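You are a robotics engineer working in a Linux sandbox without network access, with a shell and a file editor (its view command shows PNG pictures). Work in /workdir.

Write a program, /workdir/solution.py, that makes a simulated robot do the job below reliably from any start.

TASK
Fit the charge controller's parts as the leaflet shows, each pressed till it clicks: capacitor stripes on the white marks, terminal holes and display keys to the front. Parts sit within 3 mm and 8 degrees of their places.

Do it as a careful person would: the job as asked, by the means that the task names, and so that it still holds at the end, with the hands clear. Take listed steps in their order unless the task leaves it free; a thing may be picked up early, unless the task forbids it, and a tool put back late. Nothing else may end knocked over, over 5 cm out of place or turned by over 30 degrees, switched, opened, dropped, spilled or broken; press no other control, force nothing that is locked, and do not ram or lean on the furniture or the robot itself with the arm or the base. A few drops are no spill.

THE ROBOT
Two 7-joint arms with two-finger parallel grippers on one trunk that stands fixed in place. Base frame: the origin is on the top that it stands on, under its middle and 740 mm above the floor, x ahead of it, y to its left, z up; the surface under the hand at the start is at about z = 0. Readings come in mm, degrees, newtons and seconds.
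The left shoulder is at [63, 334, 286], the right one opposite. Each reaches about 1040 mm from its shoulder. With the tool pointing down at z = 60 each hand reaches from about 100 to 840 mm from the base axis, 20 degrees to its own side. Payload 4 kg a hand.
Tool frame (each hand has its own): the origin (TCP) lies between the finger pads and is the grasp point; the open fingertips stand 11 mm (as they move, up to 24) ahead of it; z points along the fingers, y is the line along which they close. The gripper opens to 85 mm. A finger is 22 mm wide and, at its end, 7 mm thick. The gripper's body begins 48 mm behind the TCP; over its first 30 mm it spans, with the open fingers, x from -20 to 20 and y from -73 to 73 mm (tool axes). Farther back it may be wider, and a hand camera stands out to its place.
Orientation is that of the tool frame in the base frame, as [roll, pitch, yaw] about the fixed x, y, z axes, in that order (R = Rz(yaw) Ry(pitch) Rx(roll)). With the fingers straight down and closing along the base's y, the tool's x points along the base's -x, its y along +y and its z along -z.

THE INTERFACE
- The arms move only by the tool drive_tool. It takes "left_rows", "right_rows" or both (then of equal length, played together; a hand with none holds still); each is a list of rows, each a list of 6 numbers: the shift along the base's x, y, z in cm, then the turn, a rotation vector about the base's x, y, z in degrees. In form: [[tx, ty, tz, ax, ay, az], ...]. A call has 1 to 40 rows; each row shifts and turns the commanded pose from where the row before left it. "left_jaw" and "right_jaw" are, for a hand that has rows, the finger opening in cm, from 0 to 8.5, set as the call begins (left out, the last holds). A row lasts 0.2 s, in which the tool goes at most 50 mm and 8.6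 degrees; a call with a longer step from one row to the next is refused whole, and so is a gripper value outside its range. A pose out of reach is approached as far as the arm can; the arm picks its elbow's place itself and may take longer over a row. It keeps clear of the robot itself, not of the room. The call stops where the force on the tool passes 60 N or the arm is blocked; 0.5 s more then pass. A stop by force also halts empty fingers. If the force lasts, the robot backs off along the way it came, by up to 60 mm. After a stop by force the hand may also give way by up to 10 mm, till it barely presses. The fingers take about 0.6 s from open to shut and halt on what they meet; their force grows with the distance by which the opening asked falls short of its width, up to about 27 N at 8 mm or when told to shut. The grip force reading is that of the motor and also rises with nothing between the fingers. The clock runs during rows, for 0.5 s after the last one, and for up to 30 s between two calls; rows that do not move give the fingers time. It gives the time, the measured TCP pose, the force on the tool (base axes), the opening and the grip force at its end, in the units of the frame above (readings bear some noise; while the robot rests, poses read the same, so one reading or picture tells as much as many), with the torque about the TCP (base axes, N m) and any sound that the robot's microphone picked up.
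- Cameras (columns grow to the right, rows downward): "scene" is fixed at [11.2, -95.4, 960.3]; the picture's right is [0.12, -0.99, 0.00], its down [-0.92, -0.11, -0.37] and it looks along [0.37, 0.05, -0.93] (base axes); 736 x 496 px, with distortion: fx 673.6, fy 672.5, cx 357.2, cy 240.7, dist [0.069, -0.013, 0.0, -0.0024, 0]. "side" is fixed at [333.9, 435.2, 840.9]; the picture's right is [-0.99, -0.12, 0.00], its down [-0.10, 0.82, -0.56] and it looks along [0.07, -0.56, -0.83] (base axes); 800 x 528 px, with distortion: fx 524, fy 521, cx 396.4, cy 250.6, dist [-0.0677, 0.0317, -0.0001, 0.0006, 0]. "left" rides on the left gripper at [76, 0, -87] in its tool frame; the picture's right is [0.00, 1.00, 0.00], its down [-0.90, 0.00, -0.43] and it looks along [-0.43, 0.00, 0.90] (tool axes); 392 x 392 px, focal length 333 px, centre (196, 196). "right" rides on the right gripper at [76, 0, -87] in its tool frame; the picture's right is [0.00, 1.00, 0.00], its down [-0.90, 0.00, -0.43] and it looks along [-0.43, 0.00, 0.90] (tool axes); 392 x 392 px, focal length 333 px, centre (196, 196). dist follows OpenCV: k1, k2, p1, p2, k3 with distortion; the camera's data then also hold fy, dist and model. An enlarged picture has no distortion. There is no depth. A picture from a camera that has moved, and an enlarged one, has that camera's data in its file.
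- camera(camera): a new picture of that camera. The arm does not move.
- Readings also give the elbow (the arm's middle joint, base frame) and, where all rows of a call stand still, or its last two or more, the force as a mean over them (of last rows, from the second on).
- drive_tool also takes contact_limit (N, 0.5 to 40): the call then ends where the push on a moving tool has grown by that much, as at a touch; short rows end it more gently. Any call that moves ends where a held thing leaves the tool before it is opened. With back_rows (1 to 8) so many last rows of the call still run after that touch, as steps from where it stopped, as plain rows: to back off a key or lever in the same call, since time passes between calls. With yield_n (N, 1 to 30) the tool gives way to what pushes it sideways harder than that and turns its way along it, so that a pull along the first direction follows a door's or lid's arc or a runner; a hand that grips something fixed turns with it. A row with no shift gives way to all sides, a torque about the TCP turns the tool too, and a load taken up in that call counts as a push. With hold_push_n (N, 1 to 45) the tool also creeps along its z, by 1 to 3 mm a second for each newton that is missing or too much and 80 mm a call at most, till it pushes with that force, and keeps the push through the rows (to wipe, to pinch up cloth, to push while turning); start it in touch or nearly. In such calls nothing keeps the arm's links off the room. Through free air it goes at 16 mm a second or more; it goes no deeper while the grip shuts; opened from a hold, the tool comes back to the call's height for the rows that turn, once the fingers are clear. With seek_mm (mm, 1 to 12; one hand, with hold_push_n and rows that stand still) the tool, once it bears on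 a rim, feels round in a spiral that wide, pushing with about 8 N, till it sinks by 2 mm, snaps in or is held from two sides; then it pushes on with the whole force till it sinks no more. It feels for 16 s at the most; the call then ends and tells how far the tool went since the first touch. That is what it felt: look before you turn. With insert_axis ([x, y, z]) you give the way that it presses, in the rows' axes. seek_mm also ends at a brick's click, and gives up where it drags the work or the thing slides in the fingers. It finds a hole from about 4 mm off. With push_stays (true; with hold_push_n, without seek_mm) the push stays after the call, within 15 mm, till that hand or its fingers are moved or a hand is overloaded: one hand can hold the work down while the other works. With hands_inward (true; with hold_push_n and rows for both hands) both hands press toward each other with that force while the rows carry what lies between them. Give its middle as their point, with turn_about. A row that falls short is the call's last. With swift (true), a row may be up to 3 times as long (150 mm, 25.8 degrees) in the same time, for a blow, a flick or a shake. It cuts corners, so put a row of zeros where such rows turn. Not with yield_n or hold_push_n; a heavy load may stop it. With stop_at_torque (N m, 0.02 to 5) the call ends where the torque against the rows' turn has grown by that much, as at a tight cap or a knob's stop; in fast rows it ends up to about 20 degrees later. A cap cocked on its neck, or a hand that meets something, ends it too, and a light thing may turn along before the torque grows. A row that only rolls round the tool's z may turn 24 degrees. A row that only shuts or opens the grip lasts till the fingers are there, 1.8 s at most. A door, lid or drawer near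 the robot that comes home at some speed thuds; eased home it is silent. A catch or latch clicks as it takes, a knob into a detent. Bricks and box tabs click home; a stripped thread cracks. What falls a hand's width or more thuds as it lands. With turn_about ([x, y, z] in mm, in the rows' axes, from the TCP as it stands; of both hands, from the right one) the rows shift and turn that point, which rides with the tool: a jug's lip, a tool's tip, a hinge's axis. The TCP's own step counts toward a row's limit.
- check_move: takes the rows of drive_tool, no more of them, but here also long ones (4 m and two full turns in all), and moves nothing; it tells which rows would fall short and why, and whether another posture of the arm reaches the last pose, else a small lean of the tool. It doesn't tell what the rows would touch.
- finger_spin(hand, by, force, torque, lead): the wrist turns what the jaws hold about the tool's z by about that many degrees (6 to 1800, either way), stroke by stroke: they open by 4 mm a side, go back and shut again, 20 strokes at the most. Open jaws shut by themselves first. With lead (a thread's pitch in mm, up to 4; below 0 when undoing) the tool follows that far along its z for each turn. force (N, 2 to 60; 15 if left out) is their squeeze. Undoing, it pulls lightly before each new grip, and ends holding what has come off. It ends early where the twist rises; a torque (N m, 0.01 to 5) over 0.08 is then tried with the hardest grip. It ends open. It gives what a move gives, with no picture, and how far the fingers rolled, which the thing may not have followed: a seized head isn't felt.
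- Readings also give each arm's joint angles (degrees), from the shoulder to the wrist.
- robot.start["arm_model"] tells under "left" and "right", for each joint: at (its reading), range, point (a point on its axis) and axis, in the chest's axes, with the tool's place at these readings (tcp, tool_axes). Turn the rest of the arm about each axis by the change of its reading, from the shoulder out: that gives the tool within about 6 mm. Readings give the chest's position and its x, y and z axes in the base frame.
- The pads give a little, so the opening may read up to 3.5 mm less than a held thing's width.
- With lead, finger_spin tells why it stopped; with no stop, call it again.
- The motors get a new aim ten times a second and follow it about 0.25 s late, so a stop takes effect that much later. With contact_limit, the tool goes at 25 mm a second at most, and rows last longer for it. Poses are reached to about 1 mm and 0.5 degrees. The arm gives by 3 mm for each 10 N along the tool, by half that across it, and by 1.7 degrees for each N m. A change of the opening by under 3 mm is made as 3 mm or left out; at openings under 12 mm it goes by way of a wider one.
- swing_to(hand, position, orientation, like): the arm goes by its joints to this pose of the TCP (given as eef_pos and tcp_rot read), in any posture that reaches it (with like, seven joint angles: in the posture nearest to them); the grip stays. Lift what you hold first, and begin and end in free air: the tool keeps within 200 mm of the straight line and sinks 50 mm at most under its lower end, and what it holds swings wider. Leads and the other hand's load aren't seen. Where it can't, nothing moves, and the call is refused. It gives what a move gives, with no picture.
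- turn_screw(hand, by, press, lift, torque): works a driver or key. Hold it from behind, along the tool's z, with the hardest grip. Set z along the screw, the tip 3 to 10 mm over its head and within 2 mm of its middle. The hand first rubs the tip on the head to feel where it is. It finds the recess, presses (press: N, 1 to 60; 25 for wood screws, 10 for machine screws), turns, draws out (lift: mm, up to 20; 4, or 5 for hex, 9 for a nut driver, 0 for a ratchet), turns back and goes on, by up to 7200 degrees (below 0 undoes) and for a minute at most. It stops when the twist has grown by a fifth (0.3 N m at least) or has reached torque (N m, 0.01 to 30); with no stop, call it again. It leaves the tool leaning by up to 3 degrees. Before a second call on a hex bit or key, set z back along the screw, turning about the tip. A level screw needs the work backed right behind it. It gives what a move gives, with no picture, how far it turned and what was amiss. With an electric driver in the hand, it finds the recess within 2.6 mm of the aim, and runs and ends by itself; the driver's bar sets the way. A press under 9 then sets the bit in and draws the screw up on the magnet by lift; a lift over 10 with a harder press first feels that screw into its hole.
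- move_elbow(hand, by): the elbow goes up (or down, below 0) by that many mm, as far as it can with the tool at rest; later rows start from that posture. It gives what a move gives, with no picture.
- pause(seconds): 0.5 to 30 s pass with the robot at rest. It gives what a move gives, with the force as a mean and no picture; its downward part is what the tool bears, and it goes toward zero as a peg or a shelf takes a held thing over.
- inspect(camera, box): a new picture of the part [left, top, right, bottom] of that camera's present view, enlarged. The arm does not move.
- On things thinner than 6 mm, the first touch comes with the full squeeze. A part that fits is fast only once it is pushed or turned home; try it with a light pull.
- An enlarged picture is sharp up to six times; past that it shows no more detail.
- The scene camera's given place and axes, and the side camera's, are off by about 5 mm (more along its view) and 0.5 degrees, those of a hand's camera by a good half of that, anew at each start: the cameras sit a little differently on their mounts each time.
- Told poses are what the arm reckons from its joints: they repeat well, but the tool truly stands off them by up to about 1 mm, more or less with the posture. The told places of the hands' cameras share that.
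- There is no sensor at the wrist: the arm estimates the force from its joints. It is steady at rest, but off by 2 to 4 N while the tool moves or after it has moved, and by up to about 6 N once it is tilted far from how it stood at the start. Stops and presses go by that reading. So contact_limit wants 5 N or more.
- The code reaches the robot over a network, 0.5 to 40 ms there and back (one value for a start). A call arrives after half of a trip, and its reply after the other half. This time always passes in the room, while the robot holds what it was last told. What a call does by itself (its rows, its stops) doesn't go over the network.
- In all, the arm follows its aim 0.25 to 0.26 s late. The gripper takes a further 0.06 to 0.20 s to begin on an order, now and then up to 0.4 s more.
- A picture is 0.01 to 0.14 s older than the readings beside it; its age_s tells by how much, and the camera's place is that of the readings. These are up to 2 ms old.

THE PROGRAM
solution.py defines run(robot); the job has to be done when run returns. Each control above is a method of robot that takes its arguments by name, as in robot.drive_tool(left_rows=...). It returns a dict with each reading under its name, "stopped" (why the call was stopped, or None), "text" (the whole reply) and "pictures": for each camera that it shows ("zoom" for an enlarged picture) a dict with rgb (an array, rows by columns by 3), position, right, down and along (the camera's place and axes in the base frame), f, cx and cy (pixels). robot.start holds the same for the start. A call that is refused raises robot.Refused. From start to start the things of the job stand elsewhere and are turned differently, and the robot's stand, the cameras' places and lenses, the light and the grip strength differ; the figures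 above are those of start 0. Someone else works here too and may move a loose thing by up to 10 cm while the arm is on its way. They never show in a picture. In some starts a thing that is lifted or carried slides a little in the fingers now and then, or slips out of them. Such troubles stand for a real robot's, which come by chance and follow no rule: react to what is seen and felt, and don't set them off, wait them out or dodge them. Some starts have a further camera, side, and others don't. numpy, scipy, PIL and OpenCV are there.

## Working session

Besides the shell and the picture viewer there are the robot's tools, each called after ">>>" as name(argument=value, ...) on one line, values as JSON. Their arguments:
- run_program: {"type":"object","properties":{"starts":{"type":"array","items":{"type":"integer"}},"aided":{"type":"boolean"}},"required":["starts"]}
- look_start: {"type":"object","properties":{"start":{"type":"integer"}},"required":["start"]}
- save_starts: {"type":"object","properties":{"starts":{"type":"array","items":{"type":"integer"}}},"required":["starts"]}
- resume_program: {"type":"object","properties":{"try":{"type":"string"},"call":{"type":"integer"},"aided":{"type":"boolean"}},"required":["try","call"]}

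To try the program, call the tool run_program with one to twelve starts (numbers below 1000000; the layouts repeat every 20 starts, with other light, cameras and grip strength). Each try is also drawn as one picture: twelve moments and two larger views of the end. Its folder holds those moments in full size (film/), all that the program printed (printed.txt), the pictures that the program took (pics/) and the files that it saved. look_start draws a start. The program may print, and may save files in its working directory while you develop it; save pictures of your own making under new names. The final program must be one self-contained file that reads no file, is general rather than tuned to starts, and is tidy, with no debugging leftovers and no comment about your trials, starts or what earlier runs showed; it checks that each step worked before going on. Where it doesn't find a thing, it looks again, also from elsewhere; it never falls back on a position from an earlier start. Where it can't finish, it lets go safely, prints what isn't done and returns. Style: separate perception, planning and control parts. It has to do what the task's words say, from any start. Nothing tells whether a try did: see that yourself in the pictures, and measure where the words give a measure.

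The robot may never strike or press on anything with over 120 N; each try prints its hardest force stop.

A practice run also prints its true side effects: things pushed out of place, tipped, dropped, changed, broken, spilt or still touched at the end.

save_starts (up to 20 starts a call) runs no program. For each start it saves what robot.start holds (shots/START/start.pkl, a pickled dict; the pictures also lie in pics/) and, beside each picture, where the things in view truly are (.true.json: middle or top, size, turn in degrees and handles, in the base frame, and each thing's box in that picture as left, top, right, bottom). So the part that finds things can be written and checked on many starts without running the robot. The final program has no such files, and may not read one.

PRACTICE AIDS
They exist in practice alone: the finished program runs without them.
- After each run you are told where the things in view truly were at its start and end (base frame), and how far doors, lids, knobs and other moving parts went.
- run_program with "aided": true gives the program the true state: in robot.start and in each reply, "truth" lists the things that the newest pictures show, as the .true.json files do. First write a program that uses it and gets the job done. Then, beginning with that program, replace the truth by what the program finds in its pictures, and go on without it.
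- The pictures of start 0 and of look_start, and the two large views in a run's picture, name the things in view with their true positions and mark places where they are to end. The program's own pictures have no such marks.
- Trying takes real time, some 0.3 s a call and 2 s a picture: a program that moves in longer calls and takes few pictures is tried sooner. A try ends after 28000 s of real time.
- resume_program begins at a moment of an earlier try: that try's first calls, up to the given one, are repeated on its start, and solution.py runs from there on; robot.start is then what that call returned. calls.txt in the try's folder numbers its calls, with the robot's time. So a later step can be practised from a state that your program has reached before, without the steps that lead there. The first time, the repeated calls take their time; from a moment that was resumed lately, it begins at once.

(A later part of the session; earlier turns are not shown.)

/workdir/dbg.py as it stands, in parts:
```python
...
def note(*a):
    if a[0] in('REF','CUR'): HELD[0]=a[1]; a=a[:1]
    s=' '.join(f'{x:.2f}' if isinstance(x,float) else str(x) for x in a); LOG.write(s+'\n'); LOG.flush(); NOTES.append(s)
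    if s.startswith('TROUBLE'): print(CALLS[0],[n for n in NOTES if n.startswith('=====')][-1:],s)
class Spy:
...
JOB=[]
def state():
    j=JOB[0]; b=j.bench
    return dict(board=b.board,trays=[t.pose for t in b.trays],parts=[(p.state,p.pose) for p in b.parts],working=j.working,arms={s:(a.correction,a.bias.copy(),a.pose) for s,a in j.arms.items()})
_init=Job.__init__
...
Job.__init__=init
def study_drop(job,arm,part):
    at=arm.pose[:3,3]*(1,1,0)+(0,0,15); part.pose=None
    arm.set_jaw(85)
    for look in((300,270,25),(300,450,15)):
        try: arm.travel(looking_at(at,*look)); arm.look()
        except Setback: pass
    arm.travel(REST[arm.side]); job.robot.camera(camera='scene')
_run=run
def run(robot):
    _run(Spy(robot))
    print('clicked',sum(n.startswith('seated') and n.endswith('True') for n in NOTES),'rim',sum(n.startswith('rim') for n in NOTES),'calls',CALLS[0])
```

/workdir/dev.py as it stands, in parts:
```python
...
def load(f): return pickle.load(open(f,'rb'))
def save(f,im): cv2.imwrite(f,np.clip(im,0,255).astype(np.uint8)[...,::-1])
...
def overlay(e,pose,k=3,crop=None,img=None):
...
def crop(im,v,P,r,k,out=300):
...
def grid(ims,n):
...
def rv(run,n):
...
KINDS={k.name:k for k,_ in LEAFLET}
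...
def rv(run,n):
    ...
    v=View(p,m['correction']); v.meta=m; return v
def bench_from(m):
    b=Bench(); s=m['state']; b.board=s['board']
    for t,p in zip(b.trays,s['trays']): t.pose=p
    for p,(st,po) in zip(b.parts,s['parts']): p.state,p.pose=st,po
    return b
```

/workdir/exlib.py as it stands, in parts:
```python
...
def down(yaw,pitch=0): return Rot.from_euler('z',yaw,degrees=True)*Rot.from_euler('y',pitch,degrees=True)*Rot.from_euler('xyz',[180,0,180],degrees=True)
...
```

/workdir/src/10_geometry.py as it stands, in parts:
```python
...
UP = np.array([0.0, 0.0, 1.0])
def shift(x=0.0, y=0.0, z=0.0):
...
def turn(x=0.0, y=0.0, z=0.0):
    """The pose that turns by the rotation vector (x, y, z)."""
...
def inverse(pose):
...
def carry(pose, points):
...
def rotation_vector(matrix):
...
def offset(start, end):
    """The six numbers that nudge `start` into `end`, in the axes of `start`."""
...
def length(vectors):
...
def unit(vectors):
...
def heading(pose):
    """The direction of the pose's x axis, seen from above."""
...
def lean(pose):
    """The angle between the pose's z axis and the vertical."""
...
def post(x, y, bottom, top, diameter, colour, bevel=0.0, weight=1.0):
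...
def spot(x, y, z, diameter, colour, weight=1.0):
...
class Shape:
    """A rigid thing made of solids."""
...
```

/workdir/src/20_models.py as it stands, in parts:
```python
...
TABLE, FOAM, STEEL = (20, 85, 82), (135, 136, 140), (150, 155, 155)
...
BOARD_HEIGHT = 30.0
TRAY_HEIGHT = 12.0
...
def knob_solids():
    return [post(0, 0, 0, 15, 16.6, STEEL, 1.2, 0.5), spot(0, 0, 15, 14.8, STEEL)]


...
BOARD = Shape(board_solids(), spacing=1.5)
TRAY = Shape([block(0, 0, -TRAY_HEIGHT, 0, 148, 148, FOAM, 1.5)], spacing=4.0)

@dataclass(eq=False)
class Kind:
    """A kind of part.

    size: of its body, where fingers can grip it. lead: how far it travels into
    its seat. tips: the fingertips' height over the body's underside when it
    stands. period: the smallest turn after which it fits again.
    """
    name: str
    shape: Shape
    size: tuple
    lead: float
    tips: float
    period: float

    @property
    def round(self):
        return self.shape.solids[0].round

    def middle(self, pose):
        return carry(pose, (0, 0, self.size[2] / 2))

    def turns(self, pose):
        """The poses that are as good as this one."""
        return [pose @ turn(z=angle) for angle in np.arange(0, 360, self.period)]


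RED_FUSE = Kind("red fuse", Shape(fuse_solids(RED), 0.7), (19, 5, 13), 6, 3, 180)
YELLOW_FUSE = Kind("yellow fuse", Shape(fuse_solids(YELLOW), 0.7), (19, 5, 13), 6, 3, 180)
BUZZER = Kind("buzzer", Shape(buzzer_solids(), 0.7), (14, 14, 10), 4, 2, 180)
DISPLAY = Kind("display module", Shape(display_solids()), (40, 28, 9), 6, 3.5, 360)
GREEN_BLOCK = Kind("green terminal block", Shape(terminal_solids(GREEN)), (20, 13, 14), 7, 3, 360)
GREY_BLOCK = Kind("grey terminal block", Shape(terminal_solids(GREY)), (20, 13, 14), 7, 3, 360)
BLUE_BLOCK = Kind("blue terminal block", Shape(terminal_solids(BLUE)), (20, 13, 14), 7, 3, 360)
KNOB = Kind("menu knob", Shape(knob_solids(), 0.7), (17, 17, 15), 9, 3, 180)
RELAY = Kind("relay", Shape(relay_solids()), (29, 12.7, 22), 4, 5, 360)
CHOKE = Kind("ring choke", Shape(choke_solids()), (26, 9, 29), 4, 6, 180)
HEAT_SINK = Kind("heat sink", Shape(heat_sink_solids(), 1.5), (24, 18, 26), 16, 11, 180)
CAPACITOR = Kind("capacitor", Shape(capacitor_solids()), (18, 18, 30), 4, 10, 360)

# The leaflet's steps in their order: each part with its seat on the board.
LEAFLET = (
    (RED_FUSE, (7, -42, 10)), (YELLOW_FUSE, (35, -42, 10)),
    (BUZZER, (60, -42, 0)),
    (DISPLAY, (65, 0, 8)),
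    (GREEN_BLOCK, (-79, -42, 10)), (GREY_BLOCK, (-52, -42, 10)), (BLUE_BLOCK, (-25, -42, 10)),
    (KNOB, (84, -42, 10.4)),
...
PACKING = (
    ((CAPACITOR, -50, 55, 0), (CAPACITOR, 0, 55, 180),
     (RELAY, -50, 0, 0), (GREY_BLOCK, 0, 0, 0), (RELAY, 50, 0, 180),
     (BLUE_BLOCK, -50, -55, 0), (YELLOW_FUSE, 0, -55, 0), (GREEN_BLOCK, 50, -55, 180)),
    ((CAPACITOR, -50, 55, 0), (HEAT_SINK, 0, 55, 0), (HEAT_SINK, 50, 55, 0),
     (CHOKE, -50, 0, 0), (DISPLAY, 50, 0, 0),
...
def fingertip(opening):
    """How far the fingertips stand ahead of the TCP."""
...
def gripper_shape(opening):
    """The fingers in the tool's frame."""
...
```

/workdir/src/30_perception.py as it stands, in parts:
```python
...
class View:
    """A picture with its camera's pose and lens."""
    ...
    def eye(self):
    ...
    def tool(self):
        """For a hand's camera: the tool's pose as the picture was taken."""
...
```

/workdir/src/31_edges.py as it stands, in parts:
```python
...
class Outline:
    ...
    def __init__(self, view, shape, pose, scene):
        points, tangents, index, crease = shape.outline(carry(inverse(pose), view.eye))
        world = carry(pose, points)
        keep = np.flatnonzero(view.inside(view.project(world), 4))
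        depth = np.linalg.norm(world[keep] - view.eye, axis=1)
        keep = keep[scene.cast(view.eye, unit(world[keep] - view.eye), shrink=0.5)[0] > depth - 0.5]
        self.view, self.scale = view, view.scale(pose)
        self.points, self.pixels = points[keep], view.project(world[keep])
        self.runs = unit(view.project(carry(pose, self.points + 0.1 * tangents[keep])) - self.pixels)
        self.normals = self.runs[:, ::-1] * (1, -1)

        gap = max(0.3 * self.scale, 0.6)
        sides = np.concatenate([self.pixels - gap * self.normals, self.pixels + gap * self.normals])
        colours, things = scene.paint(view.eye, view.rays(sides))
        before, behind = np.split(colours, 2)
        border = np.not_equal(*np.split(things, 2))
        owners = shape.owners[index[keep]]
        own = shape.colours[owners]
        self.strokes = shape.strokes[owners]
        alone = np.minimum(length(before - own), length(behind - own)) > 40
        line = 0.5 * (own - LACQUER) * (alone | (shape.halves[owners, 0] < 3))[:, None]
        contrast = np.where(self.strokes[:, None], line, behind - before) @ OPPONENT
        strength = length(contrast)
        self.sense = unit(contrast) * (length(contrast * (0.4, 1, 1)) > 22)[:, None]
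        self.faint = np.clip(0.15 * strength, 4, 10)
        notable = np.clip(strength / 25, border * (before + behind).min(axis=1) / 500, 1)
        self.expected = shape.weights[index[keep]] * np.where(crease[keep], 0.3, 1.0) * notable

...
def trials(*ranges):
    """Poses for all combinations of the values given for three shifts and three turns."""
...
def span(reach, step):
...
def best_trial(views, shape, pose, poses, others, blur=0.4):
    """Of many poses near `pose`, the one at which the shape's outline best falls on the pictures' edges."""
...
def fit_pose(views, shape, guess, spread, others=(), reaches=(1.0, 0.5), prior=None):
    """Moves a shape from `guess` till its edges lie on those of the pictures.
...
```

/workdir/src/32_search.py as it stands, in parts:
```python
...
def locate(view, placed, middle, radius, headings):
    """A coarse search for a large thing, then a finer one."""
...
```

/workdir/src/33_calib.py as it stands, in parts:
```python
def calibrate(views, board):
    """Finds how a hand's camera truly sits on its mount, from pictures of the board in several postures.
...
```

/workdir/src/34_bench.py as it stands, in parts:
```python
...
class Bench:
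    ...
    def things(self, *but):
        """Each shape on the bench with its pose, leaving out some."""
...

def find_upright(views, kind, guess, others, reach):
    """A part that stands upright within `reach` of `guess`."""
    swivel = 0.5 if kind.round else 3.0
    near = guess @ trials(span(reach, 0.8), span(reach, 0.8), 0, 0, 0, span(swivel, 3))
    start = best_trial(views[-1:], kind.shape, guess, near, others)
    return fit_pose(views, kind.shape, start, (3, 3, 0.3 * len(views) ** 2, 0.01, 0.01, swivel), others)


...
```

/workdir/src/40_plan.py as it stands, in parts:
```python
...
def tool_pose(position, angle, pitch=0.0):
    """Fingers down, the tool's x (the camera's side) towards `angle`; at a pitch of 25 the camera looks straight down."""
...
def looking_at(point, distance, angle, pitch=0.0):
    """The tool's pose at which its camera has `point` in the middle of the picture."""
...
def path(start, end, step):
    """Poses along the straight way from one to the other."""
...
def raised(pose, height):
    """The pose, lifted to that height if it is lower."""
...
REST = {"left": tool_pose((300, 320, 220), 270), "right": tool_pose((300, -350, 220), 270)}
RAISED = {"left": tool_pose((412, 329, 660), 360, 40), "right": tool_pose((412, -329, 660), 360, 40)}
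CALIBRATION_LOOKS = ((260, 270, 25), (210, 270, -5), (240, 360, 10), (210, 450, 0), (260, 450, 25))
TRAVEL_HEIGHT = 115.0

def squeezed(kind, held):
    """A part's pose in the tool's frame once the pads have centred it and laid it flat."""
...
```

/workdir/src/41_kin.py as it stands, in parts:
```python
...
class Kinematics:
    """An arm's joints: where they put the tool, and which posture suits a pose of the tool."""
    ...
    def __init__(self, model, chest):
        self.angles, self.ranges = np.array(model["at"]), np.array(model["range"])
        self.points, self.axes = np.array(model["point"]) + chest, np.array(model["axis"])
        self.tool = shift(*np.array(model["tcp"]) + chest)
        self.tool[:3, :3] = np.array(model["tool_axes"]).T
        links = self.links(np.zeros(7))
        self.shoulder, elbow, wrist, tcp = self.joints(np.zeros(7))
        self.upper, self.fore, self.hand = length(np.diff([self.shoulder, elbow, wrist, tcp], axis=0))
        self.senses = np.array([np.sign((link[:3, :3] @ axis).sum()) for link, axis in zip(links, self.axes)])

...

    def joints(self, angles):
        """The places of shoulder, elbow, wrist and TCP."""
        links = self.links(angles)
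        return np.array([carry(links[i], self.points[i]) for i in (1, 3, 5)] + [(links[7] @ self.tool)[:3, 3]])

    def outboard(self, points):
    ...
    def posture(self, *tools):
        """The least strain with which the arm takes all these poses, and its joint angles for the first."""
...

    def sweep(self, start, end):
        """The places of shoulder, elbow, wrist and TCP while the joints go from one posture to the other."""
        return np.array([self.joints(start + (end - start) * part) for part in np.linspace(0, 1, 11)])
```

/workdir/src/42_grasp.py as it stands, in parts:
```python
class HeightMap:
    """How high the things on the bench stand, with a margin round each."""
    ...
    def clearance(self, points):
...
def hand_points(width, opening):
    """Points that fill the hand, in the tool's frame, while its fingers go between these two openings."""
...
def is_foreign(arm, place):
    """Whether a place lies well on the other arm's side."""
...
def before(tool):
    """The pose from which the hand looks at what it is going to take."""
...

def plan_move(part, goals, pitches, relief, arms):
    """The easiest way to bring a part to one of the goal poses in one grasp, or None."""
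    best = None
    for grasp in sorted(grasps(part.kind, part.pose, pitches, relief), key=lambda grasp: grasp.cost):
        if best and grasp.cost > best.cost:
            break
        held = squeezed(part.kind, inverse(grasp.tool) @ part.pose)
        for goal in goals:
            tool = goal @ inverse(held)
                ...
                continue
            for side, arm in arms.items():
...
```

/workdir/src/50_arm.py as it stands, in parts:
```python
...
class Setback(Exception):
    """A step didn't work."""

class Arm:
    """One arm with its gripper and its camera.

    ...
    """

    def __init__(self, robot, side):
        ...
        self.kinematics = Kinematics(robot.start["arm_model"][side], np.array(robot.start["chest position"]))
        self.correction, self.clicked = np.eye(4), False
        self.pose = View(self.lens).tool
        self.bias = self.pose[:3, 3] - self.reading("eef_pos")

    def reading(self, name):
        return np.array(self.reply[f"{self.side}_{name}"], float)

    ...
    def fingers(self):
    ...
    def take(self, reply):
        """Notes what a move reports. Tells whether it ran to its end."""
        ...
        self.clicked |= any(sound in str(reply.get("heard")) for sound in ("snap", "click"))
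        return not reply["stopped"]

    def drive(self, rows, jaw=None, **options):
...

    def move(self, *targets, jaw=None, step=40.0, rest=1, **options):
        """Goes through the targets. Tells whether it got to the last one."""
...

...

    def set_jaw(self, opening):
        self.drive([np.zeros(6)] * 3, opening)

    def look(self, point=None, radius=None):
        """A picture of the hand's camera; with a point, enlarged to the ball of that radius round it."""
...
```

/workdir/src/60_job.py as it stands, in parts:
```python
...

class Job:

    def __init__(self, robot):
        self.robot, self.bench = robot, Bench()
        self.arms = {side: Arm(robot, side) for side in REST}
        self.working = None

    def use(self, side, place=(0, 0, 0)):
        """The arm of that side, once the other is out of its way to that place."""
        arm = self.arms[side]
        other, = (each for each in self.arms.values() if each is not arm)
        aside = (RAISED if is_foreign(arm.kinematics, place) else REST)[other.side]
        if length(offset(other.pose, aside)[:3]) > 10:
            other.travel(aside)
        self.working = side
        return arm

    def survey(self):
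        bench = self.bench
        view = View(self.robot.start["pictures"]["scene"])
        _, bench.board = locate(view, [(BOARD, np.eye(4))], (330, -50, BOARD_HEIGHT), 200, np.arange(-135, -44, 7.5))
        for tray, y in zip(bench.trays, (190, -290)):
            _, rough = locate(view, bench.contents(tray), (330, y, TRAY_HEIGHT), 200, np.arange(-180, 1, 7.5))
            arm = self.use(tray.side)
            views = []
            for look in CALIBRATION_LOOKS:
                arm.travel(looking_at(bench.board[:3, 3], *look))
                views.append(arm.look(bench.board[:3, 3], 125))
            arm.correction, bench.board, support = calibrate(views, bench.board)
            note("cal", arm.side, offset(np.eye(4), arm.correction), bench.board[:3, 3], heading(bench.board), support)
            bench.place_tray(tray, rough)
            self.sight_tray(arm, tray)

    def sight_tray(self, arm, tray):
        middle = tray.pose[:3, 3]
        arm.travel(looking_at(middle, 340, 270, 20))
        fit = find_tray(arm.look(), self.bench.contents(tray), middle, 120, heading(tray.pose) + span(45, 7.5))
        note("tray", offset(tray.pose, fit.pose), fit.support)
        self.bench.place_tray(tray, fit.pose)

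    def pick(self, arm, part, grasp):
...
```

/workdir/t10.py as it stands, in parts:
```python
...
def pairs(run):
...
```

View /workdir/runs/014_start5/film.png

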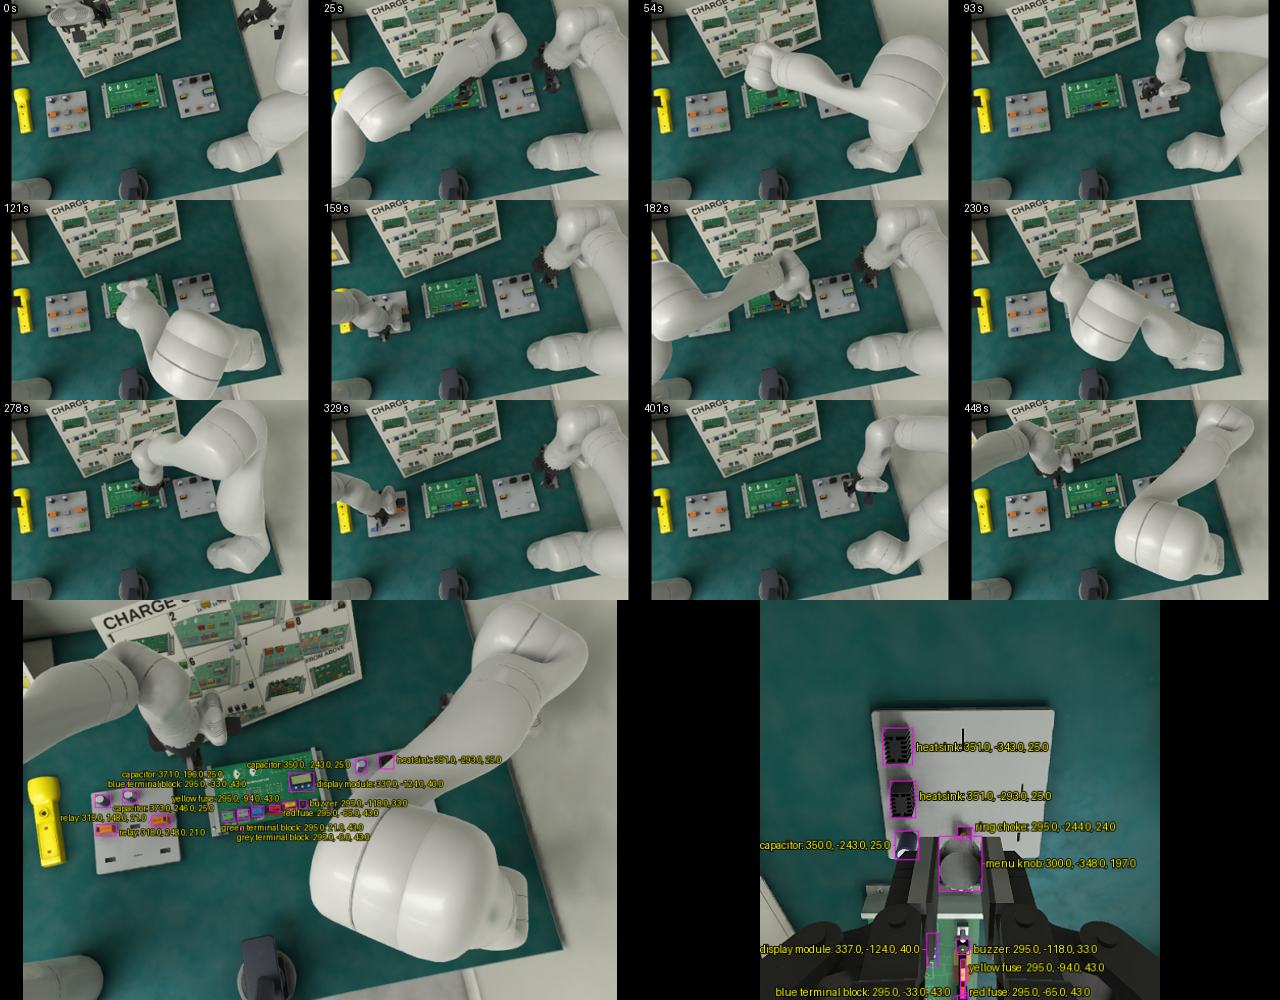

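```bash
cd /workdir && cat > t14.py <<'EOF'
from dev import *
st=load('shots/5/start.pkl'); k=Kinematics(st['arm_model']['right'],np.array(st['chest position']))
now=np.array([-46.1, 15.0, -45.2, 131.1, 9.0, 53.3, 160.2])
for t in (tool_pose((295,-142,153),345,15),looking_at((296,-294,12),340,270,20)):
    a=k.posture(t)[1]; print(a,k.sweep(now,a)[:,3,2])
import re
def looks(run,word):
    out=[];last=None
    for l in open(run+'/log.txt'):
        if l.startswith('====='): kind=KINDS[l[6:].strip()]
        m=re.match(r'\s+#(\d+) (inspect|camera)',l)
        if m: last=int(m.group(1))
        if l.startswith(word+' '): out.append((kind,last))
    return out
ims=[]
for run in sorted(glob.glob('runs/013*'))+['runs/011_start1']:
    for kind,n in looks(run,'above'):
        if kind is not KNOB or n in(208,214): continue
        v=rv(run,n); b=bench_from(v.meta); part=[p for p in b.parts if p.kind is kind][0]; others=b.things(part)+[(gripper_shape(v.meta['opening']),v.tool)]
        f=find_upright([v],kind,part.pose,others,8); g=fit_pose([v],kind.shape,part.pose,(3,3,.3,.01,.01,.5),others,reaches=(2,1,.5))
        print(run,n,offset(part.pose,f.pose)[:2],f.support,offset(part.pose,g.pose)[:2],g.support)
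        ims.append(crop(overlay(g.outlines[0],g.pose,2),v,kind.middle(part.pose),18,2,300))
save('pics/a.png',grid(ims,6))
EOF
python3 t14.py
```

```text
[ 53.62   9.98  -0.   132.2   24.96  34.82 -88.85] [152.95 148.67 145.36 143.04 141.7  141.34 141.92 143.42 145.8  149.   152.96]
[  33.54    2.77   -0.    120.54   17.78   69.01 -131.75] [152.95 157.66 163.56 170.59 178.66 187.69 197.55 208.13 219.28 230.85 242.69]
runs/013_start17 225 [-0.2 -0.3] 0.8588906982180843 [-0.47 -0.27] 0.5649808830020471
runs/013_start2 202 [7.65 0.95] 0.49609566469089617 [-0.04  0.07] 0.8207138999291029
runs/013_start3 213 [ 0.53 -1.07] 0.5540760522938463 [ 0.78 -0.11] 0.8251964071458392
runs/013_start4 227 [-0.07 -0.17] 0.7753007549734285 [-0.22 -0.45] 0.6102392135312508
runs/013_start5 205 [-0.56 -0.01] 0.5746201537340406 [-0.54 -0.03] 0.5802813967382572
runs/011_start1 246 [-0.12 -0.62] 0.7152000300606757 [-0.1  -0.66] 0.6877569407574899
```

View /workdir/pics/a.png

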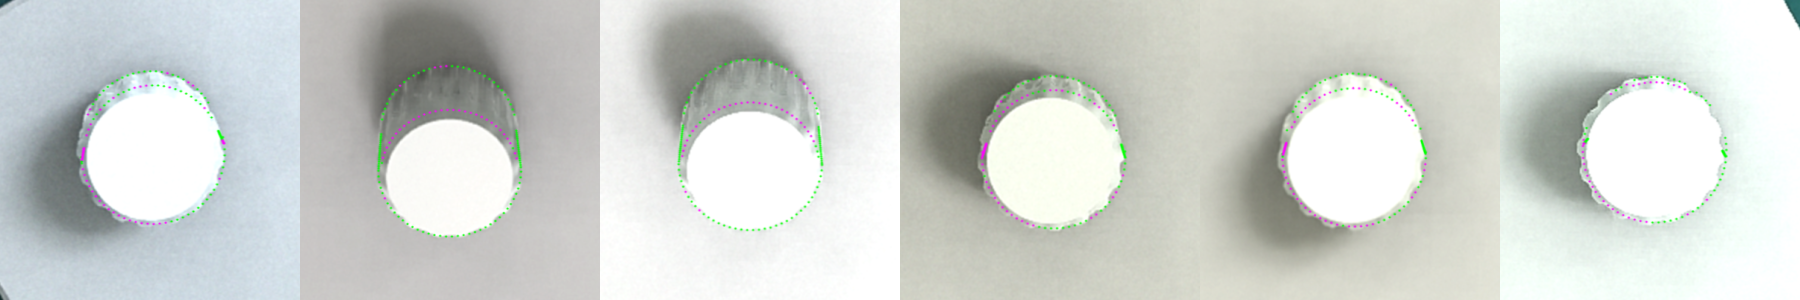

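```bash
cd /workdir && python3 - <<'EOF'
def sub(f,a,b):
    s=open(f).read(); assert a in s,(f,a); open(f,'w').write(s.replace(a,b))
def cut(f,a,b,new):
    s=open(f).read(); i=s.index(a); j=s.index(b,i) if b else len(s); open(f,'w').write(s[:i]+new+s[j:])
sub('src/31_edges.py','''        self.sense = unit(contrast) * (length(contrast * (0.4, 1, 1)) > 22)[:, None]
''','''        shiny = (own == STEEL).all(axis=1)
        self.sense = unit(contrast) * ((length(contrast * (0.4, 1, 1)) > 22) & ~shiny)[:, None]
''')
sub('src/31_edges.py','''notable = np.clip(strength / 25, border * (before + behind).min(axis=1) / 500, 1)''','''notable = np.clip(strength / 25 + shiny, border * (before + behind).min(axis=1) / 500, 1)''')
sub('src/20_models.py','''[post(0, 0, 0, 15, 16.6, STEEL, 1.2, 0.5), spot(0, 0, 15, 14.8, STEEL)]''','''[post(0, 0, 0, 14.6, 16.6, STEEL, 0.8, 0.3), spot(0, 0, 15, 14.8, STEEL)]''')
cut('src/34_bench.py','def find_upright',None,'''def likelier(plain, bold, margin=0.08):
    """Of two fits the first, unless the second is clearly better."""
    return bold if bold.support > plain.support + margin else plain


def find_upright(views, kind, guess, others, reach):
    """A part that stands upright within `reach` of `guess`."""
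    swivel = 0.5 if kind.round else 3.0
    spread = (3, 3, 0.3 * len(views) ** 2, 0.01, 0.01, swivel)
    near = guess @ trials(span(reach, 0.8), span(reach, 0.8), 0, 0, 0, span(swivel, 3))
    starts = guess, best_trial(views[-1:], kind.shape, guess, near, others)
    return likelier(*(fit_pose(views, kind.shape, start, spread, others) for start in starts), margin=0.0)


def find_held(view, kind, held, others):
    """An upright part between the fingers, which was at `held` in the tool's frame and may have slid down."""
    expected = view.tool @ held
    sunk = expected @ trials(0, 0, np.arange(-9, 4, 0.3), 0, 0, 0)
    start = best_trial([view], kind.shape, expected, sunk, others, blur=0.3)
    still = fit_pose([view], kind.shape, expected, (0.03, 0.03, 0.3, 0.05, 0.05, 0.05), others, (0.7, 0.5))
    slid = fit_pose([view], kind.shape, start, (0.03, 0.03, 1.0, 0.05, 0.05, 0.05), others, (0.7, 0.5))
    return likelier(still, slid)
''')
EOF
cat > t15.py <<'EOF'
from dev import *
from t10 import pairs
import re
def looks(run,word):
    out=[];last=None
    for l in open(run+'/log.txt'):
        if l.startswith('====='): kind=KINDS[l[6:].strip()]
        m=re.match(r'\s+#(\d+) (inspect|camera)',l)
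        if m: last=int(m.group(1))
        if l.startswith(word+' '): out.append((kind,last))
    return out
if __name__=='__main__':
 for run in sorted(glob.glob('runs/013*'))+['runs/011_start1']:
    for kind,n in looks(run,'above'):
        if kind is not KNOB or n in(208,214): continue
        v=rv(run,n); b=bench_from(v.meta); part=[p for p in b.parts if p.kind is kind][0]; others=b.things(part)+[(gripper_shape(v.meta['opening']),v.tool)]
        f=find_upright([v],kind,part.pose,others,8)
        print(run,n,offset(part.pose,f.pose)[:2],round(f.support,2))
 for run in sorted(glob.glob('runs/013*')):
    s=''
    for kind,ref,*cur in pairs(run):
        s+=f'\n{kind.name[:6]:6}' if 0 else f' | {kind.name[:3]}'
        for n in [ref]+cur[:1]:
            v=rv(run,n); b=bench_from(v.meta); part=[p for p in b.parts if p.state=='held'][0]; others=b.things(part)+[(gripper_shape(v.meta['opening']),v.tool)]
            f=find_held(v,kind,v.meta['held'],others); s+=f' {offset(v.tool@v.meta["held"],f.pose)[2]:.1f}/{f.support:.2f}'
    print(run,s)
EOF
python3 t15.py
```

```text
runs/013_start17 225 [-0.1  -0.11] 0.89
runs/013_start2 202 [-0.55  0.08] 0.89
runs/013_start3 213 [ 0.33 -0.15] 0.89
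runs/013_start4 227 [-0.36 -0.07] 0.81
runs/013_start5 205 [-0.18  0.2 ] 0.86
runs/011_start1 246 [-0.02 -0.19] 0.86
runs/013_start17  | red -0.1/0.51 0.0/0.86 | yel -0.0/0.81 0.1/0.86 | buz 0.2/0.75 0.3/0.83 | dis 0.1/0.92 0.1/0.89 | gre 0.1/0.92 0.2/0.71 | gre 0.1/0.73 0.4/0.71 | blu 0.3/0.87 0.3/0.75 | men 0.5/0.91 0.7/0.86 | rel 0.1/0.88 0.1/0.86 | rel -0.6/0.82 -0.6/0.79 | rin -0.0/0.66 0.0/0.67 | hea 0.2/0.85 0.2/0.95 | hea 0.1/0.96 0.1/0.97 | cap 0.1/0.65 0.1/0.64 | cap -0.0/0.67 -0.0/0.67 | cap 0.3/0.80 0.4/0.78
runs/013_start2  | red 0.2/0.64 0.3/0.80 | yel 0.2/0.52 0.3/0.89 | buz 0.1/0.74 0.3/0.92 | dis 0.1/0.92 0.2/0.88 | gre -0.1/0.88 0.1/0.70 | gre 0.2/0.86 0.4/0.81 | blu 0.3/0.83 0.3/0.79 | rel -0.3/0.74 -0.2/0.68 | rel -0.1/0.64 -0.1/0.83 | rin 0.3/0.82 0.4/0.87 | hea -0.2/0.89 -0.2/0.97 | hea 0.3/0.87 0.3/0.95 | cap 0.4/0.58 0.4/0.58 | cap -0.2/0.71 -0.3/0.64 | cap 0.1/0.82 0.2/0.76
runs/013_start3  | red -0.1/0.87 0.2/0.87 | yel 0.2/0.77 0.3/0.90 | buz -0.1/0.92 -0.1/0.92 | dis 0.3/0.94 0.3/0.92 | gre 0.2/0.84 0.3/0.73 | gre -0.1/0.83 0.1/0.77 | blu 0.1/0.85 0.1/0.70 | men 0.4/0.87 0.4/0.95 | rel -0.2/0.69 -0.1/0.74 | rel 0.6/0.84 0.4/0.87 | rin 0.2/0.85 0.2/0.86 | hea 1.3/0.96 1.3/0.96 | hea -0.7/0.95 -0.7/0.90 | cap 0.1/0.60 -0.0/0.66 | cap 0.1/0.61 0.2/0.65 | cap 0.3/0.82 0.4/0.78
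runs/013_start4  | red 0.2/0.79 0.1/0.68 | yel 0.1/0.71 0.2/0.78 | buz 0.3/0.91 0.3/0.90 | dis 1.4/0.81 -1.6/0.90 | gre 0.2/0.89 0.3/0.69 | gre 0.1/0.88 0.2/0.84 | blu -0.2/0.89 -0.2/0.72 | men 0.5/0.85 0.7/0.87 | rel 0.1/0.77 -0.0/0.78 | rel -0.3/0.79 -3.3/0.75 | rin -0.1/0.84 -0.0/0.86 | hea -0.2/0.95 -0.2/0.96 | hea 0.1/0.97 0.1/0.97 | cap 0.3/0.56 0.4/0.60 | cap 0.0/0.71 -0.1/0.66 | cap 0.1/0.80 0.2/0.77
runs/013_start5  | red 0.5/0.55 1.0/0.80 | yel -0.1/0.63 0.2/0.81 | buz -0.3/0.43 -0.9/0.73 | dis 0.3/0.73 0.3/0.77 | gre 0.0/0.54 0.4/0.64 | gre -0.1/0.69 0.2/0.71 | blu 0.6/0.75 0.3/0.56 | men 0.5/0.65
```

```bash
cd /workdir && cat > ed.py <<'EOF'
def sub(f,a,b):
    f='src/'+f if not f.startswith(('dbg','dev')) else f
    s=open(f).read(); assert a in s,(f,a); open(f,'w').write(s.replace(a,b))
def cut(f,a,b,new):
    f='src/'+f if not f.startswith(('dbg','dev')) else f
    s=open(f).read(); i=s.index(a); j=s.index(b,i) if b else len(s); open(f,'w').write(s[:i]+new+s[j:])
EOF
python3 - <<'EOF'
from ed import *
cut('34_bench.py','@dataclass(eq=False)\nclass Tray','def likelier','''@dataclass(eq=False)
class Fixture:
    """The board or a tray, with the arm on whose side it stands."""
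    name: str
    shape: Shape
    side: str
    pose: np.ndarray


@dataclass(eq=False)
class Site:
    """A seat on the board or a slot in a tray."""
    fixture: Fixture
    place: np.ndarray

    @property
    def pose(self):
        return self.fixture.pose @ self.place


@dataclass(eq=False)
class Part:
    """A part and the slot that it came in. It stands in a site, or else is loose at a pose, or is missing."""
    kind: Kind
    slot: Site
    site: Site = None
    loose: np.ndarray = None
    fitted: bool = False

    @property
    def pose(self):
        return self.site.pose if self.site else self.loose

    def put(self, pose):
        self.site, self.loose = None, pose


class Bench:
    """What is known of the board, the trays and the parts."""

    def __init__(self):
        self.board = Fixture("board", BOARD, "left", None)
        self.trays = [Fixture(f"{side} tray", TRAY, side, None) for side in ("left", "right")]
        slots = [(kind, Site(tray, shift(x, y) @ turn(z=angle)))
                 for tray, packing in zip(self.trays, PACKING) for kind, x, y, angle in packing]
        self.parts = [Part(kind, slot, slot) for kind, slot in slots]

    def contents(self, fixture):
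        """A fixture and the parts that stand in it, in its own frame."""
        return [(fixture.shape, np.eye(4))] + [(part.kind.shape, part.site.place) for part in self.parts
                                               if part.site and part.site.fixture is fixture]

    def things(self, *but):
        """Each shape on the bench with its pose, leaving out some."""
        return ([(each.shape, each.pose) for each in (self.board, *self.trays) if each not in but] +
                [(part.kind.shape, part.pose) for part in self.parts if part not in but and part.pose is not None])


def find_fixture(view, contents, middle, radius, headings):
    """A fixture's pose in a hand's picture, from its own edges and those of the parts in it."""
    _, guess = locate(view, contents, middle, radius, headings)
    whole = Shape([replace(solid, pose=pose @ solid.pose) for shape, pose in contents for solid in shape.solids], 2.0)
    guess = best_trial([view], whole, guess, guess @ trials(span(4, 1), span(4, 1), 0, 0, 0, span(2, 1)), [], 0.7)
    return fit_pose([view], whole, guess, (3, 3, 1, 0.05, 0.05, 2), reaches=(2.0, 1.0, 0.7))


''')
sub('41_kin.py','''    def joints(self, angles):
        """The places of shoulder, elbow, wrist and TCP."""
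        links = self.links(angles)
        return np.array([carry(links[i], self.points[i]) for i in (1, 3, 5)] + [(links[7] @ self.tool)[:3, 3]])
''','''    def pose(self, angles):
        return self.links(angles)[7] @ self.tool
''')
sub('41_kin.py','''        self.shoulder, elbow, wrist, tcp = self.joints(np.zeros(7))
        self.upper, self.fore, self.hand = length(np.diff([self.shoulder, elbow, wrist, tcp], axis=0))
''','''        joints = [carry(links[i], self.points[i]) for i in (1, 3, 5)] + [self.pose(np.zeros(7))[:3, 3]]
        self.shoulder, (self.upper, self.fore, self.hand) = joints[0], length(np.diff(joints, axis=0))
''')
cut('41_kin.py','    def sweep(',None,'''    def dip(self, start, end):
        """How far the tool sinks under its lower end while the joints go from one posture to the other."""
        heights = [self.pose(start + (end - start) * share)[2, 3] for share in np.linspace(0, 1, 9)]
        return min(heights[0], heights[-1]) - min(heights)
''')
sub('40_plan.py','TRAVEL_HEIGHT = 115.0','TRAVEL_HEIGHT = 125.0')
sub('20_models.py','''    period: float

''','''    period: float
    stiff: bool = False

''')
sub('20_models.py','''stands. period: the smallest turn after which it fits again.
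''','''stands. period: the smallest turn after which it fits again. stiff: its seat
    grips it all the way in.
''')
sub('20_models.py','(19, 5, 13), 6, 3, 180)','(19, 5, 13), 6, 2.5, 180, stiff=True)')
sub('20_models.py','(40, 28, 9), 6, 3.5, 360)','(40, 28, 9), 6, 2.8, 360, stiff=True)')
sub('42_grasp.py','''def plan_move(''','''def plan_press(part, relief, arms):
    """The side and the tool's pose for pressing on a part's top with shut fingers, or None."""
    top = carry(part.pose, (0, 0, part.kind.size[2] + fingertip(0)))
    options = []
    for (side, arm), angle in product(arms.items(), heading(part.pose) + np.arange(0, 360, 45)):
        tool = tool_pose(top, angle)
        strain, angles = arm.posture(before(tool), tool)
        if angles is not None and relief.clearance(carry(shift(z=-2) @ tool, hand_points(0, 0))) > 0:
            options.append((strain, side, tool))
    return min(options, key=lambda option: option[0])[1:] if options else None


def plan_move(''')
cut('50_arm.py','        self.pose = View(self.lens).tool','    def reading','''        self.pose = self.aim = View(self.lens).tool
        self.bias = self.pose[:3, 3] - self.reading("eef_pos")

''')
cut('50_arm.py','    def move(','    def set_jaw','''    def move(self, *targets, jaw=None, step=40.0, rest=2, **options):
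        """Goes straight through the targets. Tells whether it got to the last one."""
        poses = [self.aim]
        for target in targets:
            poses += path(poses[-1], target, step)
        rows = [np.r_[(b[:3, 3] - a[:3, 3]) / 10, rotation_vector(b @ inverse(a))] for a, b in zip(poses, poses[1:])]
        rows += [np.zeros(6)] * rest
        ended = all(self.drive(rows[first:first + 40], jaw, **options) for first in range(0, len(rows), 40))
        return self.arrive(targets[-1], ended)

    def arrive(self, target, ended):
        miss = offset(self.pose, target)
        there = ended and length(miss[:3]) < 3.0 and length(miss[3:]) < 1.5
        self.aim = target if there else self.pose
        return there

    def swing(self, target, angles):
        """Goes by the joints to a pose, in the posture nearest to these angles. Tells whether the arm would."""
        turns = Rotation.from_matrix(target[:3, :3]).as_euler("xyz", degrees=True)
        try:
            reply = self.robot.swing_to(hand=self.side, position=(target[:3, 3] - self.bias).tolist(),
                                        orientation=turns.tolist(), like=angles.tolist())
        except self.robot.Refused:
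            note("REFUSED", self.reading("joint angles"), angles)
            return False
        self.arrive(target, self.take(reply))
        if reply["stopped"]:
            raise Setback("the arm was stopped on its way")
        return True

    def travel(self, target, *later):
        """Goes up, and across to over the target, in a posture that also suits the poses that come later."""
        above = raised(target, TRAVEL_HEIGHT)
        _, goal = self.kinematics.posture(above, *later)
        if goal is None:
            raise Setback("out of reach")
        if self.aim[2, 3] < TRAVEL_HEIGHT - 3 and not self.move(raised(self.aim, TRAVEL_HEIGHT), rest=1):
            raise Setback("the arm was stopped on its way up")
        for _ in range(6):
            now = self.reading("joint angles")
            if self.kinematics.dip(now, goal) < 15 and self.swing(above, goal):
                return
            stages = (now + share * (goal - now) for share in (0.5, 0.25))
            if not any(self.swing(raised(self.kinematics.pose(stage), TRAVEL_HEIGHT + 15), stage) for stage in stages):
                self.move(shift(*unit(above[:3, 3] + 100 * UP - self.aim[:3, 3]) * 60) @ self.aim)
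        raise Setback("no way there")

    def push(self, force):
        """Presses straight down with that force."""
        self.drive([np.zeros(6)] * 4, hold_push_n=force, insert_axis=[0, 0, -1])
        self.aim = self.pose

''')
open('src/60_job.py','w').write('''

class Job:
    """The steps of the work, each checked before the next."""

    def __init__(self, robot):
        self.robot, self.bench = robot, Bench()
        self.arms = {side: Arm(robot, side) for side in REST}
        self.reach = {side: arm.kinematics for side, arm in self.arms.items()}

    def use(self, side, place=(0, 0, 0)):
        """The arm of that side, once the other is out of its way to that place."""
        arm = self.arms[side]
        other, = (each for each in self.arms.values() if each is not arm)
        aside = (RAISED if is_foreign(arm.kinematics, place) else REST)[other.side]
        if length(offset(other.pose, aside)[:3]) > 10:
            other.travel(aside)
        return arm

    def survey(self):
        """Finds the board and the trays, and how the hands' cameras sit."""
        bench, board = self.bench, self.bench.board
        view = View(self.robot.start["pictures"]["scene"])
        for fixture in (board, *bench.trays):
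            middle, headings = REGIONS[fixture.name]
            _, fixture.pose = locate(view, bench.contents(fixture), middle, 200, headings)
        self.sight(self.use(board.side), board)
        for tray in bench.trays:
            arm, views = self.use(tray.side), []
            for look in CALIBRATION_LOOKS:
                arm.travel(looking_at(board.pose[:3, 3], *look))
                views.append(arm.look(board.pose[:3, 3], 125))
            arm.correction, board.pose, support = calibrate(views, board.pose)
            note("cal", arm.side, offset(np.eye(4), arm.correction), board.pose[:3, 3], heading(board.pose), support)
            self.sight(arm, tray)

    def sight(self, arm, fixture):
        """Looks for a fixture where it was last seen, and failing that from other places."""
        region, headings = REGIONS[fixture.name]
        middles = [fixture.pose[:3, 3], *(np.add(region, step) for step in SEARCH_STEPS)]
        for middle in middles:
            for _ in range(2):
                arm.travel(overview(middle, arm.kinematics))
                fit = find_fixture(arm.look(), self.bench.contents(fixture), middle, 130, headings)
                note("fixture", fixture.name, offset(fixture.pose, fit.pose), fit.support)
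                centred = length((fit.pose[:3, 3] - middle)[:2]) < 35
                if centred and fit.support > 0.33:
                    fixture.pose = fit.pose
                    return
                if centred or fit.support < 0.25:
                    break
                middle = fit.pose[:3, 3]
        raise Setback(f"the {fixture.name} is not to be seen")

    def around(self, arm, *but):
        return self.bench.things(*but) + [arm.fingers()]

    def pick(self, arm, part, grasp):
        """Takes a part out of its site. Gives its pose in the tool's frame."""
        kind, site = part.kind, part.site
        arm.travel(before(grasp.tool), grasp.tool)
        arm.move(before(grasp.tool), jaw=grasp.opening)
        views = [arm.look(kind.middle(site.pose), 35)]
        fit = find_upright(views, kind, site.pose, self.around(arm, part), 6)
        note("above", offset(site.pose, fit.pose), fit.support)
        if fit.support < 0.55 or length(offset(site.pose, fit.pose)[:2]) > 5:
            raise Mislaid("it is not in its place")
        tool = fit.pose @ inverse(site.pose) @ grasp.tool
        if not (arm.move(shift(z=35) @ tool, contact_limit=15) and arm.move(tool, step=5, contact_limit=8)):
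            raise Mislaid("the fingers met something")
        views.append(arm.look(kind.middle(fit.pose), 28))
        near = find_upright(views[1:], kind, fit.pose, self.around(arm, part), 1.6)
        pose = find_upright(views, kind, fit.pose, self.around(arm, part), 0).pose
        note("at", offset(fit.pose, pose), near.support)
        if near.support < 0.5:
            raise Mislaid("it is not between the fingers")
        arm.set_jaw(0)
        if abs(arm.opening - grasp.width) > 3:
            arm.set_jaw(grasp.opening)
            raise Mislaid("the fingers did not get hold of it")
        part.put(None)
        arm.load = part
        arm.move(shift(z=kind.lead + 4) @ arm.aim, step=4, rest=0)
        return squeezed(kind, inverse(views[-1].tool) @ pose)

    def sight_load(self, arm, held):
        """Where the part now sits between the fingers."""
        part = arm.load
        note("CUR", held)
        view = arm.look(part.kind.middle(arm.pose @ held), 30)
        fit = find_held(view, part.kind, held, self.around(arm))
        note("hand", offset(view.tool @ held, fit.pose), fit.support)
        return inverse(view.tool) @ fit.pose

    def sight_board(self, arm):
        """Refines the board's pose from just over it. Tells whether it is still there."""
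        board = self.bench.board
        fit = fit_pose([arm.look()], BOARD, board.pose, (1, 1, 1, 0.03, 0.03, 0.1), self.around(arm, board),
                       reaches=(1.5, 0.7, 0.5))
        note("board", offset(board.pose, fit.pose), fit.support)
        if fit.support > 0.6:
            board.pose = fit.pose
        return fit.support > 0.6

    def insert(self, arm, held, seat):
        """Feels the held part into its seat and presses it, as far as the grip bears it, till it clicks."""
        part, kind = arm.load, arm.load.kind
        entered = min(kind.lead - 1.2, 4.5)

        def height():
            return (arm.pose @ held)[2, 3] - seat.pose[2, 3]

        arm.travel(seat.pose @ inverse(held), seat.pose @ inverse(held))
        arm.clicked = False
        for attempt, miss in enumerate(FEELERS):
            arm.move(shift(z=kind.lead + 10) @ seat.pose @ inverse(held), step=5 if attempt else 40)
            if not self.sight_board(arm):
                self.sight(arm, seat.fixture)
                arm.travel(seat.pose @ inverse(held), seat.pose @ inverse(held))
                continue
            held = self.sight_load(arm, held)
            tool = seat.pose @ inverse(held)
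            tool = shift(*unit(tool[:3, 0] * (1, 1, 0)) * miss[0] + tool[:3, 1] * miss[1]) @ tool
            arm.move(shift(z=kind.lead + 2.5) @ tool, step=5)
            arm.move(shift(z=-3) @ tool, step=2, rest=0, contact_limit=6)
            note("touch", offset(seat.pose, arm.pose @ held))
            for force in (10, 15, 15 + 2 * attempt)[:3 if kind.stiff else 1]:
                if height() > entered and not arm.clicked:
                    arm.push(force)
                    note("rim", height())
            if height() <= entered or arm.clicked:
                break
        else:
            raise Setback("it does not go into its seat")
        for force in (15, 19, 23, 26):
            if not arm.clicked and height() > -1.5:
                arm.push(force)
                note("push", force, height(), arm.clicked)
        part.site, part.fitted = seat, arm.clicked
        arm.release()

    def press(self, part):
        """Presses on the top of a part that stands in its seat, till it clicks."""
        kind, seat = part.kind, part.site
        plan = plan_press(part, HeightMap(self.bench.things(part)), self.reach)
        if plan is None:
            raise Setback("there is no room to press on it")
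        arm, tool = self.use(plan[0]), plan[1]
        arm.travel(before(tool), tool)
        arm.move(before(tool), jaw=0)
        fit = find_proud(arm.look(kind.middle(seat.pose), 35), kind, seat.pose, self.around(arm, part))
        note("seated", offset(seat.pose, fit.pose), fit.support)
        if fit.support < 0.5:
            raise Mislaid("it does not stand in its seat")
        arm.clicked = False
        arm.move(shift(z=kind.lead + 4) @ tool)
        arm.move(shift(z=-3) @ tool, step=2, rest=0, contact_limit=6)
        for force in (15, 22, 29, 36):
            if not arm.clicked:
                arm.push(force)
                note("push", force, arm.pose[2, 3] - tool[2, 3], arm.clicked)
        part.fitted = arm.clicked
        arm.move(shift(z=25) @ arm.aim, step=10)

    def advance(self, part, seat):
        """Takes the next step towards fitting a part."""
        if part.site and part.site.fixture is seat.fixture:
            return self.press(part)
        plan = plan_move(part, part.kind.turns(seat.pose), range(-20, 46, 5), HeightMap(self.bench.things(part)), self.reach)
        if plan is None:
            raise Setback("there is no way to take it")
        arm = self.use(plan.side, part.pose[:3, 3])
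        held = self.pick(arm, part, plan.grasp)
        self.insert(arm, held, Site(seat.fixture, inverse(seat.fixture.pose) @ plan.goal))

    def fit(self, part, seat):
        for _ in range(5):
            try:
                self.advance(part, seat)
            except Dropped as trouble:
                note("TROUBLE", trouble)
                return study_drop(self, part)
            except Setback as trouble:
                note("TROUBLE", trouble)
                if part.site is None:
                    return study_drop(self, part)
                self.robot.camera(camera="scene")
                fixture = part.site.fixture
                self.sight(self.use(fixture.side), fixture)
            if part.fitted:
                return

    def fit_all(self):
        waiting = list(self.bench.parts)
        for kind, place in LEAFLET:
            part = next(part for part in waiting if part.kind is kind)
            waiting.remove(part)
            note("=====", kind.name)
            self.fit(part, Site(self.bench.board, shift(*place)))


def run(robot):
    job = Job(robot)
    job.survey()
    job.fit_all()
    for arm in job.arms.values():
        arm.travel(REST[arm.side])
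''')
sub('50_arm.py','''class Arm:''','''class Mislaid(Setback):
    """A part isn't where it was thought to be."""


class Dropped(Setback):
    """A part has left the fingers."""


class Arm:''')
sub('50_arm.py','self.correction, self.clicked = np.eye(4), False','self.correction, self.clicked, self.load = np.eye(4), False, None')
sub('50_arm.py','''        return not reply["stopped"]
''','''        if self.load and self.opening < 2.5:
            self.load, self.aim = None, self.pose
            raise Dropped("it slipped out of the fingers")
        return not reply["stopped"]
''')
sub('50_arm.py','''    def look(''','''    def release(self):
        """Lets go of the load and draws back."""
        self.load = None
        self.set_jaw(self.opening + 5)
        self.move(shift(z=25) @ self.aim, step=10, rest=0)

    def look(''')
open('src/34_bench.py','a').write('''

def find_proud(view, kind, seat, others):
    """A part that stands in its seat, though perhaps not home."""
    start = best_trial([view], kind.shape, seat, seat @ trials(0, 0, np.arange(-1, kind.lead + 1, 0.4), 0, 0, 0), others)
    return fit_pose([view], kind.shape, start, (0.5, 0.5, 1, 1, 1, 1), others, (1.5, 1.0, 0.5))
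''')
sub('40_plan.py','''TRAVEL_HEIGHT = 125.0
''','''TRAVEL_HEIGHT = 125.0

# Where on the bench each fixture is sought, at which headings, and the steps from there to further viewpoints.
REGIONS = {"board": ((330, -50, BOARD_HEIGHT), np.arange(-150, -29, 7.5)),
           "left tray": ((330, 190, TRAY_HEIGHT), np.arange(-180, 1, 7.5)),
           "right tray": ((330, -290, TRAY_HEIGHT), np.arange(-180, 1, 7.5))}
SEARCH_STEPS = ((0, 0, 0), (100, 0, 0), (-100, 0, 0), (0, 90, 0), (0, -90, 0))

# Where a part that meets its seat's rim is tried next: across and along the line on which the fingers close.
FEELERS = ((0, 0), (0, 0), (0.8, 0), (-0.8, 0), (0, 0.6), (0, -0.6), (1.6, 0), (-1.6, 0))


def overview(point, arm):
    """A pose from which an arm's camera looks down on the point and a good way round it."""
    poses = [looking_at(point, 340, angle, pitch) for pitch in (20, 5) for angle in (270, 450, 315, 405, 360)]
    return min(poses, key=lambda pose: arm.posture(pose)[0] + 0.3 * lean(pose))
''')
sub('dbg.py',"""    return dict(board=b.board,trays=[t.pose for t in b.trays],parts=[(p.state,p.pose) for p in b.parts],working=j.working,arms=""","""    return dict(board=b.board.pose,trays=[t.pose for t in b.trays],parts=[(p.site and ([b.board,*b.trays].index(p.site.fixture),p.site.place),p.loose,p.fitted) for p in b.parts],load={s:a.load and b.parts.index(a.load) for s,a in j.arms.items()},arms=""")
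cut('dbg.py','def study_drop','_run=run','''def study_drop(job,part):
    arm=min(job.arms.values(),key=lambda a:a.pose[2,3])
    at=arm.pose[:3,3]*(1,1,0)+(0,0,15); arm.load=None
    arm.set_jaw(85)
    for look in((300,270,25),(300,450,15)):
        try: arm.travel(looking_at(at,*look)); arm.look()
        except Setback: pass
    arm.travel(REST[arm.side]); job.robot.camera(camera='scene')
''')
sub('dbg.py',"sum(n.startswith('seated') and n.endswith('True') for n in NOTES)","sum(p.fitted for p in JOB[0].bench.parts)")
sub('dbg.py',"if s.startswith('TROUBLE'):","if s.startswith(('TROUBLE','REFUSED')):")
cut('dev.py','def bench_from',None,'''def bench_from(m):
    b=Bench(); s=m['state']; b.board.pose=s['board']; F=[b.board,*b.trays]
    for t,p in zip(b.trays,s['trays']): t.pose=p
    for p,(site,loose,fitted) in zip(b.parts,s['parts']): p.site,p.loose,p.fitted=site and Site(F[site[0]],site[1]),loose,fitted
    return b
''')
EOF
cat t9.py | head -20
```

```text
exec(open('dev.py').read())
import time
def bench_of(i):
    t=json.load(open(f'shots/{i}/pics/000_scene.true.json'))['things']
    for c in('side','left','right'):
        try: t+= json.load(open(f'shots/{i}/pics/000_{c}.true.json'))['things']
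        except Exception: pass
    b=Bench(); b.board=shift(336.5,-58,30)@turn(z=-90); d={x['name']:x for x in t}
    g=d['grey terminal block']; b.place_tray(b.trays[0],shift(*g['centre'][:2],12)@turn(z=g['yaw']))
    g=d['red fuse']; b.place_tray(b.trays[1],shift(*g['centre'][:2],12)@turn(z=g['yaw'])@shift(y=55))
    s=load(f'shots/{i}/start.pkl')
    return b,{side:Kinematics(s['arm_model'][side],np.array(s['chest position'])) for side in REST}
if __name__=='__main__':
  for i in range(20):
    b,K=bench_of(i); out=[]; t=time.time()
    for kind,place in LEAFLET:
        part=next(p for p in b.parts if p.kind is kind and p.state=='packed'); seat=b.board@shift(*place)
        pl=plan_move(part,kind.turns(seat),range(-10,46,5),HeightMap(b.things(part)),K)
        if pl:
            T=pl.goal@inverse(part.pose)@pl.grasp.tool
```

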